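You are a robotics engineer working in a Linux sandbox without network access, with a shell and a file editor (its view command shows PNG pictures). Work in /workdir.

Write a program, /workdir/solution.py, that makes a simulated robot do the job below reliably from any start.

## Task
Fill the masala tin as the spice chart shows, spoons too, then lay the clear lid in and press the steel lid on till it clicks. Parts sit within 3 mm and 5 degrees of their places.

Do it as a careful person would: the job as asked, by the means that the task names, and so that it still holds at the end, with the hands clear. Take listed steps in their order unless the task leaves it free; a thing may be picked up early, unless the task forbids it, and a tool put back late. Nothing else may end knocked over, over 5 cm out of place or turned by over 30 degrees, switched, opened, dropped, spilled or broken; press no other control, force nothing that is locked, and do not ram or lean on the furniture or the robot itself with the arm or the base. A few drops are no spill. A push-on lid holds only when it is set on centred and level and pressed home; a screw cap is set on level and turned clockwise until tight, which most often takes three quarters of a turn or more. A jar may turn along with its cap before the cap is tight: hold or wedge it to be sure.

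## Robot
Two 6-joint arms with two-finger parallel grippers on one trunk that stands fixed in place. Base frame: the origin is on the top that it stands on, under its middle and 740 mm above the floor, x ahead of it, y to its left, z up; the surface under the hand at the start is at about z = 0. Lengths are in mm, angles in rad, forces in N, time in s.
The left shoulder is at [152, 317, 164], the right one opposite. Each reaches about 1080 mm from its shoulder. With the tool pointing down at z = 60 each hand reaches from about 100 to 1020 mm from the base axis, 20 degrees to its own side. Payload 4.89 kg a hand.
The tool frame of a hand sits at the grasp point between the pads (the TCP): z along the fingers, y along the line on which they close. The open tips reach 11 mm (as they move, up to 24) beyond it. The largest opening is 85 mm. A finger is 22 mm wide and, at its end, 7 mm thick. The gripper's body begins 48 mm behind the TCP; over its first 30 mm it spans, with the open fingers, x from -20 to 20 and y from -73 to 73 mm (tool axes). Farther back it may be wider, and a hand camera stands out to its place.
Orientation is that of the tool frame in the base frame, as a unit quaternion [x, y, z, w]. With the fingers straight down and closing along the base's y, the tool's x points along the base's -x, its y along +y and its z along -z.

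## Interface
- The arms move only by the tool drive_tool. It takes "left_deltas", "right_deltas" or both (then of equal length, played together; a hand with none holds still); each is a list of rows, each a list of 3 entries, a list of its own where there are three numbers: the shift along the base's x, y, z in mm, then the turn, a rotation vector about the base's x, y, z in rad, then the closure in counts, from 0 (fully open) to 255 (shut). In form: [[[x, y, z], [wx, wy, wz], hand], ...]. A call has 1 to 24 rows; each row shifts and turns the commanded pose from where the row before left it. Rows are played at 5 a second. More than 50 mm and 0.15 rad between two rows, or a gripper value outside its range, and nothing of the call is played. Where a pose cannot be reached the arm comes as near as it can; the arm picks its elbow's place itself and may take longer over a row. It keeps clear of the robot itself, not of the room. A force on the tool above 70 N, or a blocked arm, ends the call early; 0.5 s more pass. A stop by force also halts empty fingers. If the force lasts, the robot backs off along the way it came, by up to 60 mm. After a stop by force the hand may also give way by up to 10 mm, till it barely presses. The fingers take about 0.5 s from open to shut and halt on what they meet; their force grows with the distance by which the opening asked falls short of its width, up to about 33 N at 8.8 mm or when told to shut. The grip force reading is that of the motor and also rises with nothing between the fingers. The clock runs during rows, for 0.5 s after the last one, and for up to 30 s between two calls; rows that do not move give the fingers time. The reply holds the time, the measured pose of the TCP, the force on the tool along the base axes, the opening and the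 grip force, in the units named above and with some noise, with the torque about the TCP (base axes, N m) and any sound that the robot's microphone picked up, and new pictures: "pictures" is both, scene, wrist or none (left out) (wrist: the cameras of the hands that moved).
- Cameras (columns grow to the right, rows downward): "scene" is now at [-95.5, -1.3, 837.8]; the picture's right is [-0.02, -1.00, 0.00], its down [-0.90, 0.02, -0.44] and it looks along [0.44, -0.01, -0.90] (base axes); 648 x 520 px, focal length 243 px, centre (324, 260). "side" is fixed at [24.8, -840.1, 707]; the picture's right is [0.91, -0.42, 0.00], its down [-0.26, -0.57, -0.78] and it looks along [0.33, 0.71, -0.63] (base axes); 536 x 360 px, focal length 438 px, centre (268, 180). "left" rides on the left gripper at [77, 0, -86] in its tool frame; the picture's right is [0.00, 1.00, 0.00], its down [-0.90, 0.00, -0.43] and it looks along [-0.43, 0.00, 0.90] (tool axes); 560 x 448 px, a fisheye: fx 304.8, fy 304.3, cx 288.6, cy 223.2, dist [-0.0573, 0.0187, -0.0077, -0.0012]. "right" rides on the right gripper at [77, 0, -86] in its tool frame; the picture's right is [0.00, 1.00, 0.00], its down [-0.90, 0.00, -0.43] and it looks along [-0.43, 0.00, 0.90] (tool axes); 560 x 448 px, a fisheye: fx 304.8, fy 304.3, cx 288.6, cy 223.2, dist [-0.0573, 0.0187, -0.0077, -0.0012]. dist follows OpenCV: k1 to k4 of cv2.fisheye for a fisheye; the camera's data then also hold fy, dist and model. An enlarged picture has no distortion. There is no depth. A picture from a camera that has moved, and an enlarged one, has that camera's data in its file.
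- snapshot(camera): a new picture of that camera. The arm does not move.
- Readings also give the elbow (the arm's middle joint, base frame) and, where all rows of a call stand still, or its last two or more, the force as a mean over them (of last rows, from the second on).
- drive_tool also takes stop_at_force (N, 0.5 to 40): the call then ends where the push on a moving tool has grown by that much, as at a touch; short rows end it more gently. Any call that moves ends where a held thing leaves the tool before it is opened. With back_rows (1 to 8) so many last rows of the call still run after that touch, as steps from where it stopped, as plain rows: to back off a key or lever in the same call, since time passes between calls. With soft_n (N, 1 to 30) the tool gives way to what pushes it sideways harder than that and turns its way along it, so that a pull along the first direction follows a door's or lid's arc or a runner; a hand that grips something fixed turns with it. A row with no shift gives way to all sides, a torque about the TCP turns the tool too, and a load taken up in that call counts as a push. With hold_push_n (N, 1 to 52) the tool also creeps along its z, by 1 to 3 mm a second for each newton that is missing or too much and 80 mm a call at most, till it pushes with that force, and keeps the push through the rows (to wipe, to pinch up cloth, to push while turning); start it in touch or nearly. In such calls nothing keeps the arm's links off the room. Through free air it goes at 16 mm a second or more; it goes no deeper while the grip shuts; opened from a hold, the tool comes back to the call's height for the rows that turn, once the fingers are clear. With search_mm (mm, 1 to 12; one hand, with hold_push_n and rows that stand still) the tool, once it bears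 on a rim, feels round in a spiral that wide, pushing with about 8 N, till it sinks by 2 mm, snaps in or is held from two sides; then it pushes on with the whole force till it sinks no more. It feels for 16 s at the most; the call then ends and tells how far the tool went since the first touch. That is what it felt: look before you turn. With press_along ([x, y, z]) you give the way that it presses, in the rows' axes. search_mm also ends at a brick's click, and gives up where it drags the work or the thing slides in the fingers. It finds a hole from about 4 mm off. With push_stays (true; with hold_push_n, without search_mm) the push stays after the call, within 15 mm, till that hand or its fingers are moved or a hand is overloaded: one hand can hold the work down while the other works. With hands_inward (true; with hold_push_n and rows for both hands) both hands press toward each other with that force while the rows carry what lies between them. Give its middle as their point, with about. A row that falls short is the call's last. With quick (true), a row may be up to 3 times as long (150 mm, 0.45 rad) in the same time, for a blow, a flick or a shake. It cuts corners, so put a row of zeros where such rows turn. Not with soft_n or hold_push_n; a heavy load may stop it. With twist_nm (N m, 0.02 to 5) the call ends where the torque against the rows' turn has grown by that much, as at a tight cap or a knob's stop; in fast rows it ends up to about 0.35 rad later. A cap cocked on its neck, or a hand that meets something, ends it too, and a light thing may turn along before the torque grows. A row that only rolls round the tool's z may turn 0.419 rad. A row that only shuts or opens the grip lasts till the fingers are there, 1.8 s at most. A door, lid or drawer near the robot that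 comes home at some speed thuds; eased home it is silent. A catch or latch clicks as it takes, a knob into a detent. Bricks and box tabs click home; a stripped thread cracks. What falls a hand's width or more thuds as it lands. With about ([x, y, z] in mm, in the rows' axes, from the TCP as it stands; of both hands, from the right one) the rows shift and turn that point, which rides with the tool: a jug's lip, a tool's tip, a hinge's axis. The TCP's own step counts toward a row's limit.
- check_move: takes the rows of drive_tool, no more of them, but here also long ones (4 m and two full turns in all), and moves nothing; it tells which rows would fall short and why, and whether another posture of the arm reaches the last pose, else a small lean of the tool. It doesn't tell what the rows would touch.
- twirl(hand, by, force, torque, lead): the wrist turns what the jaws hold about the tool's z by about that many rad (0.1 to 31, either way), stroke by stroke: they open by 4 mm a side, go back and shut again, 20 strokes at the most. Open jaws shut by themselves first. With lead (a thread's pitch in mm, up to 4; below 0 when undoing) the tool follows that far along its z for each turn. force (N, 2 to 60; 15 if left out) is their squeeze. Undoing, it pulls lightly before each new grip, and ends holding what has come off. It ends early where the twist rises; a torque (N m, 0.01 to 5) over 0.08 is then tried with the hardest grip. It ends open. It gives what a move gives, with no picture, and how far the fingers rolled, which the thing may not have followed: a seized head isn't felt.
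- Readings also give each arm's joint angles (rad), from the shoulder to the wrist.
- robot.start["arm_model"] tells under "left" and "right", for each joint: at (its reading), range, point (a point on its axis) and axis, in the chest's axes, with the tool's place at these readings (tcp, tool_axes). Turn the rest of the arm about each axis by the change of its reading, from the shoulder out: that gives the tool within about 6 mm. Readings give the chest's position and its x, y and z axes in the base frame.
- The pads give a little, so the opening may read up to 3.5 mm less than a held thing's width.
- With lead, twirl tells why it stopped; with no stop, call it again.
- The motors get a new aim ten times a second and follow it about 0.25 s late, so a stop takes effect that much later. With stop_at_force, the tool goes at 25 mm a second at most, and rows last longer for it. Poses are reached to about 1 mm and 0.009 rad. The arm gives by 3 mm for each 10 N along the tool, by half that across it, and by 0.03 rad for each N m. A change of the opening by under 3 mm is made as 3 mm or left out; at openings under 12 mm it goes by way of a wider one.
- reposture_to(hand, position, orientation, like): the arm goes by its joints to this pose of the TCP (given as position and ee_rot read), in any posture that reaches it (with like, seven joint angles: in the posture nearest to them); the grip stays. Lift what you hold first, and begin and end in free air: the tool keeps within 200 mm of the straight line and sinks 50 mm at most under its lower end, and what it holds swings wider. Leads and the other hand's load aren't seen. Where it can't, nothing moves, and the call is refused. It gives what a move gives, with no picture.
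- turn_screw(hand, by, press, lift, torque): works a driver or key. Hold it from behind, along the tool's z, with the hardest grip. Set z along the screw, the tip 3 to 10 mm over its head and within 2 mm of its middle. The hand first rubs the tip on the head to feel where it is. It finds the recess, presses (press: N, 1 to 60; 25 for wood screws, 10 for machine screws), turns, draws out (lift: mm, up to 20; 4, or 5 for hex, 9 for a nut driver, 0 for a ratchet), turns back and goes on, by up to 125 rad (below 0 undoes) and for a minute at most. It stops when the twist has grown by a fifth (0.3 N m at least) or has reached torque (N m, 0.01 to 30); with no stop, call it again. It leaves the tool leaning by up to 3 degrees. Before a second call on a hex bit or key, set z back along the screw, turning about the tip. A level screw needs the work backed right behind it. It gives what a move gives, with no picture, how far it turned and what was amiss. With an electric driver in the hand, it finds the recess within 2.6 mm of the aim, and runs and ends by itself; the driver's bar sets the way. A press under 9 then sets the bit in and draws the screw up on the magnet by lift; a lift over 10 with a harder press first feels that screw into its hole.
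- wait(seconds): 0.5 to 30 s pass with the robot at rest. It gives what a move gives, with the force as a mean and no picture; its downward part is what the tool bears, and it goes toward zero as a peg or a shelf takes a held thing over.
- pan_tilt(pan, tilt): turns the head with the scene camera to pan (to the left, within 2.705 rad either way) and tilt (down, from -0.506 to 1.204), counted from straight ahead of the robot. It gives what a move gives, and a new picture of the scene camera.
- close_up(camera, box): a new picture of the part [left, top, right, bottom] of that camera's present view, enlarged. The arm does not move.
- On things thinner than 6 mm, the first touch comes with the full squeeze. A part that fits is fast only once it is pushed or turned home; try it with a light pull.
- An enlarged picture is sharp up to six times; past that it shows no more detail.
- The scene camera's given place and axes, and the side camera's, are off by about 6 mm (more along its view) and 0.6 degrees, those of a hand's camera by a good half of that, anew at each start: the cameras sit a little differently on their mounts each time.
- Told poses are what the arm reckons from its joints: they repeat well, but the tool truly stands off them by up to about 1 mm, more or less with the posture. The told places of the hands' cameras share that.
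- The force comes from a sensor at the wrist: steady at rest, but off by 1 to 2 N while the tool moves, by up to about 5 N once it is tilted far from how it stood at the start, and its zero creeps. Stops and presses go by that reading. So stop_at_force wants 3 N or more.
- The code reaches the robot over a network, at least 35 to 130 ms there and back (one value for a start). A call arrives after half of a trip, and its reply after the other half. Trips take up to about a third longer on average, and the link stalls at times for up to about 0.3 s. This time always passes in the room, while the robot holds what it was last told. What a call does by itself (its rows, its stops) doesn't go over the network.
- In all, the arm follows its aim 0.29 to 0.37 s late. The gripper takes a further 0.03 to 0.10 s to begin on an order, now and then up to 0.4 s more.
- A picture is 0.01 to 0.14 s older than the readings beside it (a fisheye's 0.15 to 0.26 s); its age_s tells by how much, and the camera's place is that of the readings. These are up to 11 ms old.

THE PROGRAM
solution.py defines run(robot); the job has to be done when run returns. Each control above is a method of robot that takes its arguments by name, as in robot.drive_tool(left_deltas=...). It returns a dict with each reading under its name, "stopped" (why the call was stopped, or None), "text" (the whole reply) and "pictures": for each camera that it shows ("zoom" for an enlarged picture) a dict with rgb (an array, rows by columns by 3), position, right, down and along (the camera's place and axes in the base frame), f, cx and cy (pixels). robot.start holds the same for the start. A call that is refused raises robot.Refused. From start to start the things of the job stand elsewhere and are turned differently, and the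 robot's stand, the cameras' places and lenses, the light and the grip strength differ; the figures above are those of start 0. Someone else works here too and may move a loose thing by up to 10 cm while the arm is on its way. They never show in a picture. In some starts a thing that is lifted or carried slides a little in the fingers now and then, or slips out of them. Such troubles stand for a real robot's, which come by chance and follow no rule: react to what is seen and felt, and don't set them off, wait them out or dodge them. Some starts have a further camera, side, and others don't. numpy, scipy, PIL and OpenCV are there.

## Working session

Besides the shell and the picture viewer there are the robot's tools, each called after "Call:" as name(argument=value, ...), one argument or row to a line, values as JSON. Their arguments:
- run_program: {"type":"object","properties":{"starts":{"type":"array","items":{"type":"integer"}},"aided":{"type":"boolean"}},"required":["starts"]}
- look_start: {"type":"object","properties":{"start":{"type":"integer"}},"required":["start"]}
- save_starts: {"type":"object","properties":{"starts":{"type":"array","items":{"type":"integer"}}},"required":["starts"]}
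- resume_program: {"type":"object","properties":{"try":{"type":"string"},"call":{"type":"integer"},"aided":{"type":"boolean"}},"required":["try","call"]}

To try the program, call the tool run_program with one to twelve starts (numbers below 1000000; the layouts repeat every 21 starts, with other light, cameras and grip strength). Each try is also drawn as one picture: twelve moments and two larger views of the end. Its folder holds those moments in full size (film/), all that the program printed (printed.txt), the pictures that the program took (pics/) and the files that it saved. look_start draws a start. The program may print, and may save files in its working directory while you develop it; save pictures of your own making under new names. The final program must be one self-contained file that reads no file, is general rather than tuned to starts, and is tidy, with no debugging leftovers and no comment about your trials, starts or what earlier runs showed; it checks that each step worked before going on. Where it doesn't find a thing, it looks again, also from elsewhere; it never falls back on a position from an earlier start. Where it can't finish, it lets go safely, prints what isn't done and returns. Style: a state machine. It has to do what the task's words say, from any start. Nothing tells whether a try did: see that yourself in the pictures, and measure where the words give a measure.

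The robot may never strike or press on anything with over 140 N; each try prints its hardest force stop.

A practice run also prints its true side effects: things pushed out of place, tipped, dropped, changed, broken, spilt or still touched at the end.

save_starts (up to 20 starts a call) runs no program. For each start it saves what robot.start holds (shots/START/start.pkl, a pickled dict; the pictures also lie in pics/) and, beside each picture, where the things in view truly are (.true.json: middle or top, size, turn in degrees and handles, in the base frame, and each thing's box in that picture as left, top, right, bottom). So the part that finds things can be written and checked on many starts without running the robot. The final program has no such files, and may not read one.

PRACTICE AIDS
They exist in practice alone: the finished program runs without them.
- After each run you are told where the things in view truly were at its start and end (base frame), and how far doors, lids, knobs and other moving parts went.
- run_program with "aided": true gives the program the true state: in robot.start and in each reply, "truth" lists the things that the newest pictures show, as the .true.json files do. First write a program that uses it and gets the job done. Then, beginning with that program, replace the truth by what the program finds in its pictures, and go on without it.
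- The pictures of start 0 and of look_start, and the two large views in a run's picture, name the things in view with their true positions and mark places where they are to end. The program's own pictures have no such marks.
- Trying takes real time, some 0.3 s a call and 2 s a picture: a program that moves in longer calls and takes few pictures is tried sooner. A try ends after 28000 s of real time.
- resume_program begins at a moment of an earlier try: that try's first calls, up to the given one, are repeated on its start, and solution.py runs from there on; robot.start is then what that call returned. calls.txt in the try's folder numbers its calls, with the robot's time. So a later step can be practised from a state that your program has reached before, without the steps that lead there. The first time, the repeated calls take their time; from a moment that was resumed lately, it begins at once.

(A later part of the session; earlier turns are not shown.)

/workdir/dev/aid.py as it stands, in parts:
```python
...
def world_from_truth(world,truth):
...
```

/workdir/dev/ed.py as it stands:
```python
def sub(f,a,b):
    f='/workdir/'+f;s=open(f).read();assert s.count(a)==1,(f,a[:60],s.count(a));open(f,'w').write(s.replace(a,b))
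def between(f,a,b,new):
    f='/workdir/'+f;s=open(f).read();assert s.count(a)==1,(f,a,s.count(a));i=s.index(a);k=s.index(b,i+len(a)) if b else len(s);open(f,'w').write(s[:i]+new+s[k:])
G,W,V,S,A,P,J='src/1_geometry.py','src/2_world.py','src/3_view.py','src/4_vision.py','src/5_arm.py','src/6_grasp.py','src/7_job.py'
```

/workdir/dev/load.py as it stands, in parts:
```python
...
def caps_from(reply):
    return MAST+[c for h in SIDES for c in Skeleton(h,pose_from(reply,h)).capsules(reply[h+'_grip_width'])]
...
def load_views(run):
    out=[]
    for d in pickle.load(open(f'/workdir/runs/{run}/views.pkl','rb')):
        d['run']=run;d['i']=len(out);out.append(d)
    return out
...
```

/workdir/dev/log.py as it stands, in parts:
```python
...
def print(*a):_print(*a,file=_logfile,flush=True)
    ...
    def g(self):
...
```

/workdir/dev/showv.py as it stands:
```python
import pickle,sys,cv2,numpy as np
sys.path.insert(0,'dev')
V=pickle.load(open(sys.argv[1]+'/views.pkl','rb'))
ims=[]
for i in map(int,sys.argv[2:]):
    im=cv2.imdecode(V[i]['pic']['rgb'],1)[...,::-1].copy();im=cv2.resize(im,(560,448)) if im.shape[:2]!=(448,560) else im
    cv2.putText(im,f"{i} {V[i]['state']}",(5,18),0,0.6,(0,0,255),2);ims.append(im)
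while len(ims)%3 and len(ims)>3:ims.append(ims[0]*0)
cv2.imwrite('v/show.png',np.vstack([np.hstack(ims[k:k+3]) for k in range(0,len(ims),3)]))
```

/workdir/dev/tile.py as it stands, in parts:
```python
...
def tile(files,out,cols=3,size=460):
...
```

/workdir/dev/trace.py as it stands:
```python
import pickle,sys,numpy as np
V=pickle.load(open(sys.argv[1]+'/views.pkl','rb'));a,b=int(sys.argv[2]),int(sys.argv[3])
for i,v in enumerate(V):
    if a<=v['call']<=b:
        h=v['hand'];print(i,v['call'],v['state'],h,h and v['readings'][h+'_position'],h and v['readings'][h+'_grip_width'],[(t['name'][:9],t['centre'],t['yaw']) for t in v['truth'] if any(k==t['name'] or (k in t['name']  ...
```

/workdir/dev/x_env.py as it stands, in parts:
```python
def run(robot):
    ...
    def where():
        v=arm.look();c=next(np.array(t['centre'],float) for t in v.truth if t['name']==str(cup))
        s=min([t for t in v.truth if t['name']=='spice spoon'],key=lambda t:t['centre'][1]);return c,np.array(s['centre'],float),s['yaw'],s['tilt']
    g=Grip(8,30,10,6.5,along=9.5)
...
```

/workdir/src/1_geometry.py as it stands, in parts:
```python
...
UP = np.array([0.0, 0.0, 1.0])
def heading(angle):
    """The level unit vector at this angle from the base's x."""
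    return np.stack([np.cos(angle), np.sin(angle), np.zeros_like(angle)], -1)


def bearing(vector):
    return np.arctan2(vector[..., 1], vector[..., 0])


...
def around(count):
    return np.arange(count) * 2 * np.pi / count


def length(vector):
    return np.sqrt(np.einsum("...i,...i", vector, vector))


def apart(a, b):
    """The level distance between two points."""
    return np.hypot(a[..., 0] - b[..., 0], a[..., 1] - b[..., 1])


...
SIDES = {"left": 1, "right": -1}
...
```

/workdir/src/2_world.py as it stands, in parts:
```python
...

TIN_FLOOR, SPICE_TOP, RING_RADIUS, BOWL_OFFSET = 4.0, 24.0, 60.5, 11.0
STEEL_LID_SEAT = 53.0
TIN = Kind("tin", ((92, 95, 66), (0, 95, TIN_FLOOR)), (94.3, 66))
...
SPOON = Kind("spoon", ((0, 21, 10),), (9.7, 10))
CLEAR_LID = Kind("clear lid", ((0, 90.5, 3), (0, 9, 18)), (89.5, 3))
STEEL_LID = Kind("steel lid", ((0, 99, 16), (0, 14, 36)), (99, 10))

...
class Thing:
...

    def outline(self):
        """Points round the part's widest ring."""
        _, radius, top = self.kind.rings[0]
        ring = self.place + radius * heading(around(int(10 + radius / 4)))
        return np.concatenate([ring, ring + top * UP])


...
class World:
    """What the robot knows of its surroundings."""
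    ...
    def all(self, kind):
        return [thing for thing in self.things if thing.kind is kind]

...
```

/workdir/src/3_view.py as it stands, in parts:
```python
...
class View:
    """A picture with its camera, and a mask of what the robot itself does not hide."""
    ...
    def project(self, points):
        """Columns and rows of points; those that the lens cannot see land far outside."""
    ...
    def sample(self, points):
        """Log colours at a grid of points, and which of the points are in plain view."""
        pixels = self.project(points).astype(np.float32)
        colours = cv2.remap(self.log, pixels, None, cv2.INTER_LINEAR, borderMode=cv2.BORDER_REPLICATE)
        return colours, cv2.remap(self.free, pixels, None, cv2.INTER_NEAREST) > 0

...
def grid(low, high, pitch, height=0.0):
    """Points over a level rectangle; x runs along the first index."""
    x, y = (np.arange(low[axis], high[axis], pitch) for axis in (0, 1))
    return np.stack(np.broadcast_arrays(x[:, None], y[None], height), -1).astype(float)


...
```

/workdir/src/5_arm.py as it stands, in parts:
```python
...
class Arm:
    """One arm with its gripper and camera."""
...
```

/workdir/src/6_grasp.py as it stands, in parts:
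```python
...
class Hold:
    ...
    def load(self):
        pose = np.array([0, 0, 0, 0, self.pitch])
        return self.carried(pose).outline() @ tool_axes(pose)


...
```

```bash
cd /workdir && awk '/clear lid/{f=1} f' runs/027_start4/log.txt | head -32 | sed 's/saltcu.*turmsp//' | cut -c1-330; echo; grep -h "lower" runs/027_start*/log.txt | cut -c9-70 | paste - - | head -14; echo; grep -B1 -A1 "nudge\|hold\|tilt" runs/027_start9/log.txt | grep -v "^--\|grasp\|lower" | sed 's/ cpu[0-9.]*//' | cut -c1-150 | head -44
```

```text
[297] t384 cpu0.2 approach clear lid left [313. 323.  30.   9.   0.] w19 a0.0 o54 direct True s45
[301] t389 cpu0.0 grasp clear lid w 18.8
   lower short 0.0 above [0.2 0.2] xy err [ 0.6 -0.1] F [0.2 0.8 0.5]
[305] t402 cpu0.2 put clear lid 
[314] t406 cpu0.1 inspect clear lid :1.3/-1.0deg cl:1.0
[319] t416 cpu1.5 approach steel lid right [ 274.8 -482.4   43.4  -27.    15. ] w29 a0.0 o64 direct False s24
[325] t422 cpu0.0 grasp steel lid w 29.6
   lower short -0.2 above [-0.2  0.8] xy err [0.2 0.1] F [-0.5  0.5  1.1]
[329] t428 cpu0.2 set_aside steel lid 
[334] t428 cpu0.3 approach steel lid right [ 360.1 -429.9   42.3  -27.     0. ] w29 a0.0 o64 direct True s49
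[335] t433 cpu0.1 inspect steel lid :1.3/-1.0deg cl:1.0
[340] t438 cpu0.3 approach steel lid right [ 360.  -429.    42.3  -27.     0. ] w29 a0.0 o64 direct True s49
[344] t444 cpu0.0 grasp steel lid w 29.6
   true tilt 3
   hold True [ 0.6 -0.  -2. ] w 29.6
   lower short 5.4 above [ 0.2 -0.2] xy err [ 0.4 -0.5] F [ 0.8  0.1 -1.2]
[348] t457 cpu0.3 put steel lid 
[359] t460 cpu0.1 inspect steel lid :1.3/-1.0deg cl:1.0 st:0.0
   TEXT ["right joints allow a turn about the tool's z of: [2.967, -2.967]", 'heard: snap']
[363] t471 cpu0.0 press steel lid 
[369] t474 cpu0.1 inspect steel lid :1.3/-1.0deg cl:1.0 st:0.0
   TEXT ["right joints allow a turn about the tool's z of: [2.967, -2.967]"]
[373] t485 cpu0.0 press steel lid 
[379] t488 cpu0.1 inspect steel lid :1.3/-1.0deg cl:1.0 st:0.0
   TEXT ["right joints allow a turn about the tool's z of: [2.967, -2.967]"]
[383] t499 cpu0.0 press steel lid 
[389] t501 cpu0.1 inspect steel lid :1.3/-1.0deg cl:1.0 st:0.0
   TEXT ["right joints allow a turn about the tool's z of: [2.967, -2.967]"]
[393] t512 cpu0.0 press steel lid 
[399] t515 cpu0.1 inspect steel lid :1.3/-1.0deg cl:1.0 st:0.0
[403] t515 cpu0.0 press steel lid 
Not done: press the steel lid on

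 short 0.2 above [ 0.1 -0.1] xy err [1.  0.4] F [0.5 0.1 0.3]	 short -0.4 above [-0.4 -0.3] xy err [-0.1 -0.1] F [0.3 0.  1.
 short 0.2 above [ 0.2 -0.3] xy err [0.9 0.3] F [1.  0.1 1.6]	 short -0.2 above [0.4 0.5] xy err [ 0.3 -0.1] F [-0.1 -0.1  1
 short 0.1 above [-0.3 -0.6] xy err [ 0.  -0.9] F [0.7 0.3 1.2	 short 0.0 above [-0.3 -0.4] xy err [ 0.2 -0.2] F [0.3 0.8 0.6
 short -0.7 above [-0.5  0.1] xy err [-0.2  0.4] F [ 1.7  0.2 	 short 0.9 above [0.4 0.4] xy err [0.8 0.1] F [ 0.3  0.5 -0.7]
 short 0.1 above [-0.1  0.4] xy err [0.1 0.1] F [ 0.  -0.8  2.	 short -0.1 above [ 0.2 -0.2] xy err [-0.2 -0.5] F [0.1 0.  1.
 short 0.0 above [0.2 0.2] xy err [ 0.6 -0.1] F [0.2 0.8 0.5]	 short -0.2 above [-0.2  0.8] xy err [0.2 0.1] F [-0.5  0.5  1
 short 5.4 above [ 0.2 -0.2] xy err [ 0.4 -0.5] F [ 0.8  0.1 -	 short 0.5 above [ 0.2 -0.4] xy err [0.5 0.5] F [-1.2  0.4  0.
 short -0.1 above [-0.4 -0.4] xy err [ 0.9 -0.7] F [ 0.2 -0.5 	 short 1.0 above [0.4 0. ] xy err [ 0.4 -0.5] F [-0.1 -0.3  0.
 short 0.1 above [0.6 0.3] xy err [-0.4 -0.2] F [-0.6  0.5  1.	 short -0.2 above [0.5 0.3] xy err [ 0.3 -0.3] F [ 0.3 -0.5  1
 short -0.1 above [0.1 0.4] xy err [-0.   0.5] F [-0.1 -1.1  0	 short 0.5 above [0.3 0.6] xy err [ 0.5 -0.5] F [-0.1 -0.1  1.
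 short -0.1 above [-0.2 -0.5] xy err [ 0.2 -1.1] F [0.3 0.3 0.	 short 0.1 above [-0.6 -0.5] xy err [-0.5 -0.1] F [-0.5  0.8  
 short 0.2 above [-0.3 -0.2] xy err [ 0.2 -0.8] F [ 0.2 -0.3  	 short -0.0 above [ 0.4 -0.2] xy err [ 0.1 -0.1] F [-0.8  0.5 
 short -0.0 above [ 0.1 -0.2] xy err [0.2 0.2] F [-0.3 -0.2  1	 short 0.0 above [-0.2 -0.3] xy err [-0.6  0.1] F [ 0.  -0.1  
 short 0.0 above [0.3 0.1] xy err [0.3 0.1] F [-0.6  1.6  2. ]	 short 0.4 above [0.5 0.1] xy err [ 0.6 -0.5] F [0.6 0.7 1. ]

[100] t126 inspect mustard cup saltcu:1.0 mustcu:1.5
[105] t142 nudge mustard cup 
[113] t146 inspect mustard cup saltcu:1.0 mustcu:0.6
[211] t277 inspect chilli cup saltcu:1.0 mustcu:0.7 turmcu:0.8 coricu:1.4 chilcu:1.5
[216] t290 nudge coriander cup 
[223] t294 inspect coriander cup saltcu:1.0 mustcu:0.7 turmcu:0.8 coricu:0.8 chilcu:1.5
[228] t304 nudge chilli cup 
[235] t308 inspect chilli cup saltcu:1.0 mustcu:0.7 turmcu:0.8 coricu:0.8 chilcu:0.6
[256] t337 inspect cumin cup saltcu:1.0 mustcu:0.7 turmcu:0.8 coricu:0.8 chilcu:0.6 cumicu:1.5
[261] t347 nudge cumin cup 
[268] t351 inspect cumin cup saltcu:1.0 mustcu:0.7 turmcu:0.8 coricu:0.8 chilcu:0.6 cumicu:0.2
   hold True [-0.1  2.  -0.9] w 5.2
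[291] t386 inspect cardamom cup saltcu:1.0 mustcu:0.7 turmcu:0.8 coricu:0.8 chilcu:0.6 cumicu:0.2 cardcu:1.7
[296] t402 nudge cardamom cup 
[304] t406 inspect cardamom cup saltcu:1.0 mustcu:0.7 turmcu:0.8 coricu:0.8 chilcu:0.6 cumicu:0.2 cardcu:0.7
[366] t494 inspect chilli spoon saltcu:1.0 mustcu:0.7 turmcu:0.8 coricu:0.8 chilcu:2.9 cumicu:0.2 cardcu:0.7 chilsp:0.7/-0.5deg
[371] t505 nudge chilli cup 
[378] t509 inspect chilli cup saltcu:1.0 mustcu:0.7 turmcu:0.8 coricu:0.8 chilcu:0.7 cumicu:0.2 cardcu:0.7 chilsp:1.7/-0.5deg
[400] t538 inspect turmeric spoon saltcu:1.0 mustcu:0.7 turmcu:1.7 coricu:0.8 chilcu:0.7 cumicu:0.2 cardcu:0.7 chilsp:1.7/-0.5deg turmsp:2.6/-1.5deg
[405] t550 nudge turmeric cup 
[412] t554 inspect turmeric cup saltcu:1.0 mustcu:0.7 turmcu:0.7 coricu:0.8 chilcu:0.7 cumicu:0.2 cardcu:0.7 chilsp:1.7/-0.5deg turmsp:2.6/-2.5deg
```

```bash
cd /workdir && awk '/chilli spoon/{f=1} f' runs/027_start9/log.txt | head -20 | sed 's/saltcu.*cori//' | cut -c1-200;  python3 dev/trace.py runs/027_start9 304 372 chilli spoon | sed "s/spice spo/sp/g;s/\.0//g" | cut -c1-200; awk '/steel lid/{f=1} f' runs/027_start9/log.txt | head -18 | sed 's/saltcu.*turmsp//' | cut -c1-130; python3 - <<'E'
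import pickle
V=pickle.load(open('runs/027_start4/views.pkl','rb'))
print([(i,v['state'],v['step'][:5]) for i,v in enumerate(V) if 'lid' in v['step']])
E
```

```text
[309] t416 cpu0.1 approach chilli spoon left [425.4 219.4  28.5 100.    0. ] w8 a0.0 o30 direct True s25
[315] t420 cpu0.0 grasp chilli spoon w 8.0
   lower short 0.2 above [-0.3 -0.2] xy err [ 0.2 -0.8] F [ 0.2 -0.3  0.9]
[319] t435 cpu0.2 put chilli spoon 
[328] t440 cpu0.1 inspect chilli spoon cu:0.8 chilcu:1.5 cumicu:0.2 cardcu:0.7 chilsp:2.9/1.5deg
[333] t453 cpu3.4 approach chilli spoon right [338.   91.1  56.   90.  -15. ] w8 a0.0 o12.0 direct False s-4
[339] t458 cpu0.0 grasp chilli spoon w 8.0
   lower short -0.0 above [ 0.4 -0.2] xy err [ 0.1 -0.1] F [-0.8  0.5  0.9]
[343] t466 cpu0.1 set_aside chilli spoon 
[348] t475 cpu0.1 approach chilli spoon left [444.2 142.1  28.5 -70.    0. ] w8 a0.0 o30 direct True s26
[354] t480 cpu0.0 grasp chilli spoon w 8.0
   lower short -0.0 above [ 0.1 -0.2] xy err [0.2 0.2] F [-0.3 -0.2  1.2]
[358] t490 cpu0.1 put chilli spoon 
[366] t494 cpu0.1 inspect chilli spoon cu:0.8 chilcu:2.9 cumicu:0.2 cardcu:0.7 chilsp:0.7/-0.5deg
[371] t505 cpu0.0 nudge chilli cup 
[378] t509 cpu0.1 inspect chilli cup cu:0.8 chilcu:0.7 cumicu:0.2 cardcu:0.7 chilsp:1.7/-0.5deg
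[383] t516 cpu0.1 approach turmeric spoon left [443.1 423.4  28.5 -16.    0. ] w8 a0.0 o30 direct True s27
[387] t521 cpu0.0 grasp turmeric spoon w 8.0
   lower short 0.0 above [-0.2 -0.3] xy err [-0.6  0.1] F [ 0.  -0.1  1.4]
[391] t534 cpu0.2 put turmeric spoon 
66 309 inspect right [276.1, 108, 140.5] 85.2 [('chilli cu', [336, 106, 24], -32), ('sp', [427, 210, 5], 100), ('sp', [434, 426, 5], -16)]
67 315 approach left [425.1, 219.4, 45.5] 30.4 [('chilli cu', [336, 106, 24], -32), ('sp', [427, 210, 5], 100), ('sp', [434, 426, 5], -16)]
68 317 grasp left [424.8, 219.4, 28.3] 30.4 [('chilli cu', [336, 106, 24], -32), ('sp', [427, 210, 5], 100), ('sp', [434, 426, 5], -16)]
69 320 put left [424.5, 219.5, 41.5] 8 [('chilli cu', [336, 106, 24], -32), ('sp', [426, 210, 19], 100), ('sp', [434, 426, 5], -16)]
70 324 put left [334.2, 96.2, 105.9] 8 [('chilli cu', [336, 106, 24], -32), ('sp', [334, 106, 83], -91), ('sp', [434, 426, 5], -16)]
71 333 inspect left [276, 107.6, 140.4] 85.2 [('chilli cu', [337, 105, 24], -30), ('sp', [338, 104, 33], -90), ('sp', [434, 426, 5], -16)]
72 339 approach right [337.6, 85.1, 78.1] 11.6 [('chilli cu', [337, 105, 24], -30), ('sp', [338, 104, 33], -90), ('sp', [434, 426, 5], -16)]
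73 341 grasp right [338.2, 90.8, 58.7] 11.6 [('chilli cu', [338, 104, 24], -29), ('sp', [339, 104, 33], -89), ('sp', [434, 426, 5], -16)]
74 354 approach left [442.7, 141, 45.2] 29.6 [('chilli cu', [338, 104, 24], -29), ('sp', [441, 151, 5], -70), ('sp', [434, 426, 5], -16)]
75 356 grasp left [444, 142.5, 28.5] 29.6 [('chilli cu', [338, 104, 24], -29), ('sp', [441, 151, 5], -70), ('sp', [434, 426, 5], -16)]
76 359 put left [444, 142.2, 42.4] 8 [('chilli cu', [338, 104, 24], -29), ('sp', [441, 151, 19], -70), ('sp', [434, 426, 5], -16)]
77 362 put left [335.1, 97.5, 106.4] 8 [('chilli cu', [338, 104, 24], -29), ('sp', [335, 107, 83], -91), ('sp', [434, 426, 5], -16)]
78 371 inspect left [276.1, 108.2, 141.3] 85.2 [('chilli cu', [338, 104, 24], -29), ('sp', [337, 106, 33], -92), ('sp', [434, 426, 5], -16)]
[458] t625 cpu2.6 approach steel lid right [ 154.8 -237.9   43.4   75.    15. ] w29 a0.0 o64 direct False s23
[464] t631 cpu0.0 grasp steel lid w 30.0
   lower short 0.1 above [-0.3  0.5] xy err [-0.6  0.3] F [-1.2  1.1  0.3]
[468] t637 cpu0.1 set_aside steel lid 
[473] t637 cpu0.2 approach steel lid right [ 199.4 -149.7   42.3   36.     0. ] w29 a0.0 o64 direct True s49
[474] t642 cpu0.1 inspect steel lid :2.6/-2.5deg cl:1.4
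[479] t646 cpu0.2 approach steel lid right [ 200.  -150.    42.3   36.     0. ] w29 a0.0 o64 direct True s49
[483] t652 cpu0.0 grasp steel lid w 29.6
   lower short 2.2 above [-0.1  0.1] xy err [0.2 0.3] F [-1.   0.5  0.7]
[487] t665 cpu0.3 put steel lid 
[498] t667 cpu0.1 inspect steel lid :2.6/-2.5deg cl:1.4 st:0.4
   TEXT ["right joints allow a turn about the tool's z of: [3.142, -2.967]", 'heard: snap']
[502] t678 cpu0.0 press steel lid 
[508] t681 cpu0.1 inspect steel lid :2.6/-2.5deg cl:0.0 st:0.4
   TEXT ["right joints allow a turn about the tool's z of: [3.142, -2.967]"]
[512] t692 cpu0.0 press steel lid 
[518] t695 cpu0.1 inspect steel lid :2.6/-2.5deg cl:1.0 st:0.4
   TEXT ["right joints allow a turn about the tool's z of: [3.142, -2.967]"]
[(73, 'approach', 'clear'), (74, 'grasp', 'clear'), (75, 'put', 'clear'), (76, 'put', 'clear'), (77, 'inspect', 'clear'), (78, 'approach', 'steel'), (79, 'grasp', 'steel'), (80, 'inspect', 'steel'), (81, 'approach', 'steel'), (82, 'grasp', 'steel'), (83, 'put', 'steel'), (84, 'put', 'steel'), (85, 'put', 'steel'), (86, 'inspect', 'steel'), (87, 'inspect', 'steel'), (88, 'inspect', 'steel'), (89, 'inspect', 'steel'), (90, 'inspect', 'steel')]
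```

```bash
cd /workdir && python3 dev/showv.py runs/027_start4 75 76 77 81 83 84 85 86 87 && python3 -c "
import cv2;im=cv2.imread('/workdir/v/show.png');cv2.imwrite('/workdir/v/show.png',cv2.resize(im,None,fx=.85,fy=.85,interpolation=cv2.INTER_AREA))"
```

```text
(no output)
```

View /workdir/v/show.png

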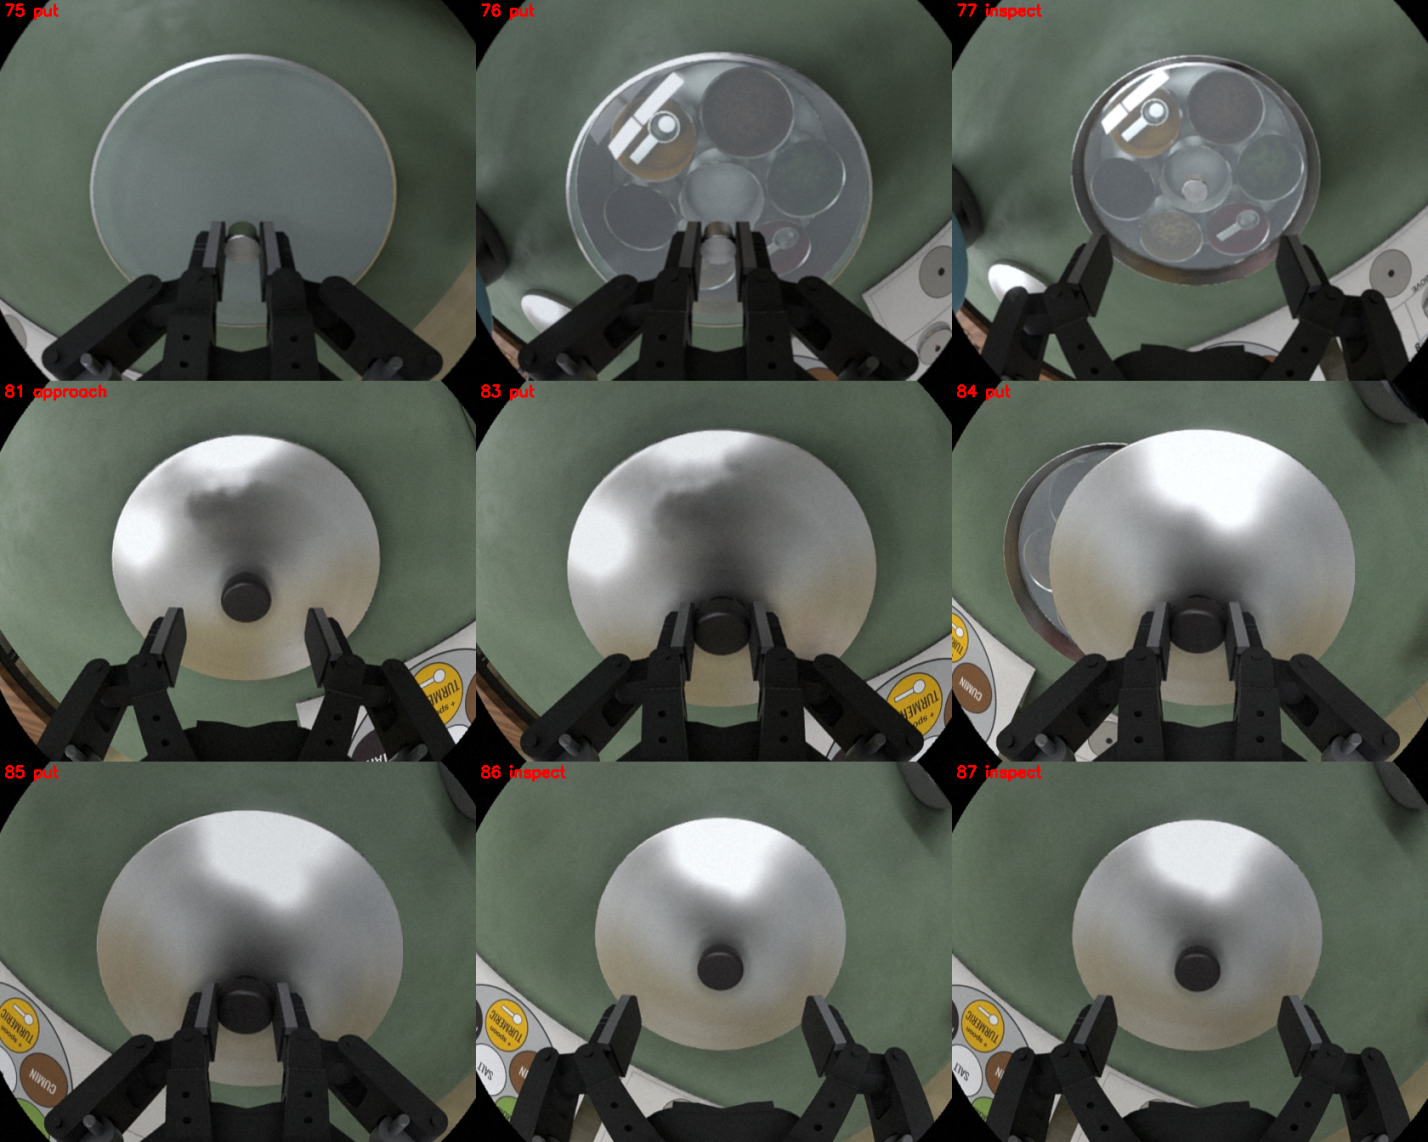

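```bash
cd /workdir && cat > src/4_vision.py <<'E'


# ---------------------------------------------------------------------------------- finding and measuring parts

EDGE_STEP = 0.05  # the change of log colour over a pixel that makes half an edge


def edge_field(view, points):
    """Over a grid: how clear an edge there is, with twice the angle of its normal as a phase; and what is seen."""
    colours, seen = view.sample(points)
    colours = cv2.GaussianBlur(colours, None, 0.6)
    slopes = sum(unit * np.gradient(colours, axis=axis) for axis, unit in enumerate((1, 1j)))
    slopes *= np.clip(view.grain(points) / length(points[1, 0] - points[0, 0]), 1, 2.5)[..., None]
    edges = (slopes ** 2).mean(-1) / ((np.abs(slopes) ** 2).mean(-1) + EDGE_STEP ** 2)
    return ndimage.gaussian_filter(edges * seen, 0.8), seen


def match(view, thing, low, high, pitch, yaws):
    """Slides a part's contour over a rectangle; returns the places, how well it fits at each, and at which yaw."""
    half = int(thing.kind.radius / pitch) + 2
    points = grid(low - half * pitch, high + half * pitch, pitch, thing.place[2] + thing.kind.rim[1])
    edges, seen = edge_field(view, points)
    scores = []
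    for yaw in yaws:
        contour, normals = replace(thing, place=np.zeros(3), yaw=yaw).contour()
        cells = tuple(np.round(half - contour[:, :2] / pitch).astype(int).T)
        kernel = np.zeros((2 * half + 1,) * 2, complex)
        np.add.at(kernel, cells, np.exp(-2j * bearing(normals)) / len(contour))
        visible = fftconvolve(seen, np.abs(kernel), "valid")
        scores.append(fftconvolve(edges, kernel, "valid").real / np.maximum(visible, 0.4))
    places = points[half:-half, half:-half] - thing.kind.rim[1] * UP
    return places, np.max(scores, 0), np.asarray(yaws)[np.argmax(scores, 0)]


def trace(view, thing):
    """Where the edge lies along each normal of a part's contour: points, normals, offsets, and clearness."""
    points, normals = thing.contour()
    grain = float(np.median(view.grain(points)))
    reach, step = max(1.6, 2.2 * grain), grain / 3
    offsets = np.arange(-reach - 3 * grain, reach + 3 * grain, step)
    along = np.cross(UP, normals)[:, None] * np.linspace(-1, 1, 3)[:, None, None, None] * max(grain, 0.6)
    samples = [view.sample(points[:, None] + normals[:, None] * offsets[:, None] + shift) for shift in along]
    colours, seen = np.mean([sample[0] for sample in samples], 0), samples[1][1].all(1)
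    slopes = (ndimage.gaussian_filter1d(colours, 1.8, axis=1, order=1) ** 2).mean(-1) * 9
    clearness = ndimage.gaussian_filter1d(slopes / (slopes + EDGE_STEP ** 2) + 0.5 * np.sqrt(slopes), max(3, 0.6 / step), axis=1)
    inside = np.flatnonzero(np.abs(offsets) < reach)
    peaks = inside[np.argmax(clearness[:, inside], 1)]
    before, at, after = (clearness[np.arange(len(peaks)), peaks + shift] for shift in (-1, 0, 1))
    found = offsets[peaks] + step * np.clip((after - before) / (4 * at - 2 * before - 2 * after + 1e-9), -0.5, 0.5)
    weights = np.minimum(at, 0.7) / 0.7 * (at >= np.maximum(before, after))
    return points[seen], normals[seen], found[seen], weights[seen]


def refine(view, thing, loose_height=False):
    """Fits a part to the edges near its contour; returns it and the share of its contour that they bear out."""
    thing, share = replace(thing), 0.0
    for _ in range(3):
        points, normals, offsets, weights = trace(view, thing)
        seen = len(points) / len(thing.contour()[0])
        if seen < 0.1:
            return thing, 0.0
        sight = points - view.position
        effects = np.column_stack([normals[:, :2], -(normals * sight).sum(1) / sight[:, 2] * loose_height,
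                                   np.cross(points - thing.place, normals)[:, 2] / 20])
        tolerance, change = max(0.5, 0.8 * float(np.median(view.grain(points)))), np.zeros(4)
        for widen in (3, 2, 1, 1):
            trust = weights / (1 + ((offsets - effects @ change) / (widen * tolerance)) ** 2) ** 2
            change = np.linalg.solve(effects.T * trust @ effects + 0.05 * np.eye(4), effects.T * trust @ offsets)
        thing.place, thing.yaw = thing.place + change[:3], thing.yaw + change[3] / 20
        share = (weights * (np.abs(offsets - effects @ change) < 1.5 * tolerance)).mean() * min(1, seen / 0.25)
    return thing, share


def measure(view, thing, reach=7):
    """The part as this view shows it, if it is about where it should be."""
    yaws = thing.yaw + np.radians([-14, -7, 0, 7, 14] if thing.kind is SPOON else [0])
    places, scores, yaws = match(view, thing, thing.place - reach, thing.place + reach + 1, 1.0, yaws)
    best = np.unravel_index(np.argmax(scores - 0.006 * apart(places, thing.place)), scores.shape)
    found, share = refine(view, replace(thing, place=places[best], yaw=yaws[best]))
    found.share, found.score = share, scores[best]
    return found if share > 0.0 else None


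def fit_camera(sightings):
    """How a hand's camera is shifted and turned on its mount, given views of a tin with the tool's axes for each."""
    if len(sightings) < 3:
        return np.zeros(6)
    rays = []
    for view, axes, tin in sightings:
        points, normals, offsets, weights = trace(view, tin)
        rays.append(((points + normals * offsets[:, None] - view.position) @ axes, weights))
    jumps = [apart(a[2].place, b[2].place) > 15 for a, b in zip(sightings, sightings[1:])]
    stands = np.cumsum([0] + jumps)

    def misfits(unknowns):
        error, middles = unknowns[:6], unknowns[6:].reshape(-1, 2)
        rows = [error / np.repeat([3.0, 0.005], 3)]
        for (view, axes, _), (sight, weights), stand in zip(sightings, rays, stands):
            sight = Rotation.from_rotvec(error[3:]).apply(sight) @ axes.T
            camera = view.position + axes @ error[:3]
            points = camera + sight * (TIN.rim[1] - camera[2]) / sight[:, 2:]
            rows.append((apart(points, middles[stand]) - TIN.rim[0]) * weights)
        return np.concatenate(rows)

    middles = [sightings[index][2].place[:2] for index in np.unique(stands, return_index=True)[1]]
    return least_squares(misfits, np.concatenate([np.zeros(6), *middles]), loss="soft_l1", f_scale=0.5, x_scale="jac").x[:6]
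E
cd dev && python3 - <<'E'
from ed import *
sub(W,'''    def outline(self):''','''    def contour(self):
        """Points along the edge that shows best from above, and their level outward normals."""
        radius, height = self.kind.rim
        normals = heading(around(int(40 + radius)))
        if self.kind is not SPOON:
            return self.place + radius * normals + height * UP, normals
        bowl = heading(np.linspace(0.7, 2 * np.pi - 0.7, 24))
        sides = [[along, side * HANDLE_HALF_WIDTH, 0, 0, side, 0] for along in range(1, 20, 2) for side in (-1, 1)]
        end = [[SPOON.radius, across, 0, 1, 0, 0] for across in (-2, 0, 2)]
        points, normals = np.hsplit(np.vstack([np.hstack([radius * bowl - [BOWL_OFFSET, 0, 0], bowl]), sides, end]), 2)
        turn = Rotation.from_rotvec(self.yaw * UP)
        return self.place + turn.apply(points) + height * UP, turn.apply(normals)

    def outline(self):''')
sub(W,'''TIN_FLOOR, SPICE_TOP, RING_RADIUS, BOWL_OFFSET = 4.0, 24.0, 60.5, 11.0
STEEL_LID_SEAT = 53.0''','''TIN_FLOOR, SPICE_TOP, RING_RADIUS, STEEL_LID_SEAT = 4.0, 24.0, 60.5, 54.0
BOWL_OFFSET, HANDLE_HALF_WIDTH = 11.0, 4.0''')
sub(W,'((0, 99, 16), (0, 14, 36)), (99, 10))','((0, 99, 16), (0, 15, 36)), (98.5, 16))')
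E
cat > calib.py <<'E'
"""per-run camera calibration from the recorded calibrate views"""
from load import *
import load
RUNS=['020_start1','020_start11','020_start16','026_start1','026_start2','026_start7','027_start4','027_start9']
class FA:
    corrected=Arm.corrected
    def __init__(s,d,e):s.axes=Rotation.from_quat(d['readings'][d['hand']+'_ee_rot']).as_matrix();s.camera_error=e
def cview(d,E):
    pic=dict(d['pic']);pic['rgb']=cv2.imdecode(pic['rgb'],1)
    if d['hand']:pic=FA(d,E[d['hand']]).corrected(pic)
    v=View(pic,caps_from(d['readings']));v.d=d;w=World();world_from_truth(w,d['truth']);v.true=w.things;return v
def calibrate(V):
    E={h:np.zeros(6) for h in SIDES};S={}
    for h in SIDES:
        s=S[h]=[]
        for d in V:
            if d['state']=='calibrate' and d['hand']==h:
                v=cview(d,E);t=[t for t in v.true if t.kind is TIN]
                f=t and measure(v,t[0],12)
                if f:s.append((v,FA(d,0).axes,f))
    return {h:fit_camera(S[h]) for h in SIDES},S
if __name__=='__main__':
    np.set_printoptions(suppress=True,precision=1,linewidth=200)
    out={}
    for r in RUNS:
        V=load_views(r);E,S=calibrate(V);out[r]=E
        for h in SIDES:
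            res=[]
            for v,_,f in S[h]:
                w=cview(v.d,E);t=[t for t in w.true if t.kind is TIN][0];g=measure(w,t);res.append(np.r_[(g.place-t.place)[:2],refine(w,g,True)[0].place[2],g.share])
            res=np.array(res);print(r,h,len(res),E[h]*[1,1,1,1e3,1e3,1e3],'mean',res[:,:2].mean(0),'sd',res[:,:3].std(0).round(2).tolist(),'z %.1f share %.2f'%(res[:,2].mean(),res[:,3].min()))
    pickle.dump(out,open('/workdir/dev/cal.pkl','wb'))
E
time python3 calib.py
```

```text
020_start1 left 5 [-5.   1.7 -4.1  2.8  1.6 -0.1] mean [ 0.5 -0. ] sd [0.11, 0.09, 0.25] z -0.1 share 0.90
020_start1 right 5 [ -3.1  -5.7   4.5 -19.9   7.1   0.4] mean [1.3 0.2] sd [1.02, 0.57, 0.61] z 1.6 share 0.36
020_start11 left 5 [ 1.5 -0.6 -1.7  0.9 -6.2 -0.2] mean [ 0.1 -0.4] sd [0.14, 0.24, 0.11] z -0.1 share 0.72
020_start11 right 5 [ 2.2  1.9 -3.6 -2.2 -5.7 -0.3] mean [ 0.4 -0.1] sd [0.23, 0.1, 0.12] z -0.1 share 0.84
020_start16 left 5 [ 1.3  0.2  2.  -4.5  1.7  0.7] mean [-0.7 -0.4] sd [0.12, 0.12, 0.2] z 0.2 share 0.77
020_start16 right 5 [  7.2  -2.6  -5.9  -7.9 -14.5   0.3] mean [ 0.1 -0.9] sd [0.29, 0.32, 0.17] z -0.7 share 0.64
026_start1 left 5 [-4.7  1.6 -4.   2.   0.6 -0.4] mean [0.6 0. ] sd [0.17, 0.11, 0.38] z -0.1 share 0.80
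026_start1 right 5 [  6.9  -8.1   7.  -30.  -26.7  -0.1] mean [ 0.9 -0.7] sd [3.76, 2.58, 0.5] z 2.3 share 0.48
026_start2 left 5 [-4.4  2.   6.4  0.8  5.6 -0.4] mean [1.8 0.5] sd [0.35, 0.69, 0.74] z 0.9 share 0.66
026_start2 right 5 [ 6.4 -4.2 -5.1  2.  -7.7  0.7] mean [0.2 0.5] sd [0.16, 0.38, 0.6] z -0.6 share 0.71
026_start7 left 5 [  7.3  -4.9   0.4   0.3 -29.  -11.7] mean [-0.2 -1.5] sd [0.66, 0.91, 1.21] z -2.6 share 0.33
026_start7 right 5 [ -1.1  -2.2   3.1 -15.7   5.6   0.4] mean [1. 0.] sd [0.83, 1.15, 0.59] z 1.0 share 0.37
027_start4 left 5 [ 5.2  2.2 -1.1  1.3 -4.6 -0.2] mean [0.5 0.1] sd [0.16, 0.09, 0.05] z -0.0 share 0.65
027_start4 right 5 [ 7.7 -0.4 -5.3 -4.6  1.   0.3] mean [1.3 0.9] sd [0.16, 0.22, 0.22] z -0.2 share 0.78
027_start9 left 5 [ 4.  -1.  -3.2 -4.1 -0.3  0.3] mean [-0.7 -0. ] sd [0.24, 0.21, 0.28] z -0.3 share 0.76
027_start9 right 5 [ 4.1  1.4  0.6  5.3 -1.1 -0.3] mean [-0.3 -0.2] sd [0.11, 0.17, 0.7] z -0.2 share 0.73
real	0m8.087s
user	0m7.693s
sys	0m0.487s
```

```bash
cd /workdir/dev && python3 - <<'E'
from ed import *
between(S,'def measure(view','def fit_camera','''def measure(view, thing, reach=7, rise=0):
    """The part as this view shows it, if it is within reach of where it should be, and within rise of its height."""
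    yaws = thing.yaw + np.radians([-14, -7, 0, 7, 14] if thing.kind is SPOON else [0])
    fits = []
    for height in np.linspace(-rise, rise, 2 * round(rise * thing.kind.radius / 200) + 1) if rise else [0]:
        raised = replace(thing, place=thing.place + height * UP)
        places, scores, turns = match(view, raised, thing.place - reach, thing.place + reach + 1, 1.0, yaws)
        scores -= 0.004 * length(places - thing.place)
        best = np.unravel_index(np.argmax(scores), scores.shape)
        fits.append((scores[best], replace(thing, place=places[best], yaw=turns[best])))
    score, found = max(fits, key=lambda fit: fit[0])
    found, share = refine(view, found, rise > 0)
    found.share, found.score = share, score
    return found if share > 0.0 else None


''')
sub('dev/calib.py','measure(v,t[0],12)','measure(v,t[0],12,11)')
E
time python3 calib.py
```

```text
020_start1 left 5 [-4.6  1.6 -4.   2.3 -0.1 -0.4] mean [ 0.5 -0. ] sd [0.08, 0.13, 0.25] z -0.0 share 0.91
020_start1 right 5 [-2.  -1.4  7.2 -2.4 -1.6  0.4] mean [ 0.7 -0.6] sd [0.16, 0.22, 0.54] z -0.2 share 0.81
020_start11 left 5 [ 1.6 -0.3 -1.8  1.9 -6.7 -0.4] mean [ 0.1 -0.3] sd [0.15, 0.22, 0.11] z 0.1 share 0.72
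020_start11 right 5 [ 1.8  2.  -4.  -2.3 -3.6 -0.6] mean [ 0.4 -0.1] sd [0.19, 0.16, 0.13] z 0.0 share 0.84
020_start16 left 5 [ 1.2  0.4  2.  -3.4  2.2  1. ] mean [-0.7 -0.4] sd [0.13, 0.09, 0.2] z 0.1 share 0.78
020_start16 right 5 [ 5.1 -1.4 -7.5 -3.1 -6.   0.3] mean [ 0.1 -0.8] sd [0.14, 0.14, 0.09] z 0.1 share 0.66
026_start1 left 5 [-4.1  1.4 -3.8  1.3 -2.1 -0.4] mean [0.5 0. ] sd [0.11, 0.18, 0.39] z -0.0 share 0.78
026_start1 right 5 [-2.  -1.7  7.1 -4.  -1.4 -0. ] mean [ 0.6 -0.5] sd [0.15, 0.15, 0.49] z -0.1 share 0.80
026_start2 left 5 [-4.   0.6  8.2 -4.4  2.4 -0.1] mean [ 1.1 -0. ] sd [0.12, 0.12, 0.2] z 0.1 share 0.69
026_start2 right 5 [ 5.5 -4.  -6.1  2.3 -2.8  1.6] mean [0.2 0.6] sd [0.17, 0.37, 0.66] z -0.1 share 0.79
026_start7 left 5 [  5.7  -4.7  -2.5   2.1 -20.9  -5.9] mean [ 0.  -1.6] sd [0.88, 1.34, 0.93] z -0.5 share 0.48
026_start7 right 5 [  0.2  -0.7   6.9 -11.6  -2.3  -0.4] mean [ 0.2 -0.5] sd [0.22, 0.21, 0.57] z 0.4 share 0.62
027_start4 left 5 [ 5.8  2.5 -1.   2.1 -6.2 -0.3] mean [0.6 0.1] sd [0.17, 0.15, 0.63] z -0.2 share 0.63
027_start4 right 5 [ 7.4 -0.1 -5.7 -3.2  3.2  0.4] mean [1.3 0.9] sd [0.13, 0.23, 0.22] z -0.0 share 0.78
027_start9 left 5 [ 3.1 -0.6 -4.2 -2.8  3.1  0.5] mean [-0.6 -0. ] sd [0.04, 0.12, 0.26] z 0.4 share 0.71
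027_start9 right 5 [ 4.1  1.5  0.6  5.5 -0.9 -0.3] mean [-0.3 -0.1] sd [0.13, 0.2, 0.71] z -0.1 share 0.74
real	0m18.347s
user	0m17.594s
sys	0m0.947s
```

```bash
cd /workdir/dev && cat > t1.py <<'E'
from calib import *
np.set_printoptions(suppress=True,precision=1,linewidth=200)
V=load_views('026_start7');E,S=calibrate(V)
ims=[]
for v,_,f in S['left']:
    print(v.d['i'],f.place,f.share,f.score,[t.place for t in v.true if t.kind is TIN]);im=v.picture['rgb'][...,::-1].copy()
    for p in v.project(f.contour()[0][::3]):cv2.circle(im,tuple(np.round(p).astype(int)),1,(0,0,255),-1)
    im[v.free==0]//=2;ims.append(im)
tile(ims,'/workdir/v/show.png',3,560)
E
python3 t1.py
```

```text
11 [300.8  44.5  -4.6] 0.95305735 0.7769192622586502 [array([299.,  49.,   0.])]
12 [311.  106.9  -5.4] 0.91513485 0.6117358386897181 [array([307., 115.,   0.])]
13 [309.1 118.4  -4.7] 0.86464614 0.7114865456291718 [array([307., 115.,   0.])]
14 [305.6 118.3  -5. ] 0.95858794 0.6846593330423263 [array([307., 115.,   0.])]
15 [303.7 114.8  -5.8] 0.8941008 0.7021935441321278 [array([307., 115.,   0.])]
```

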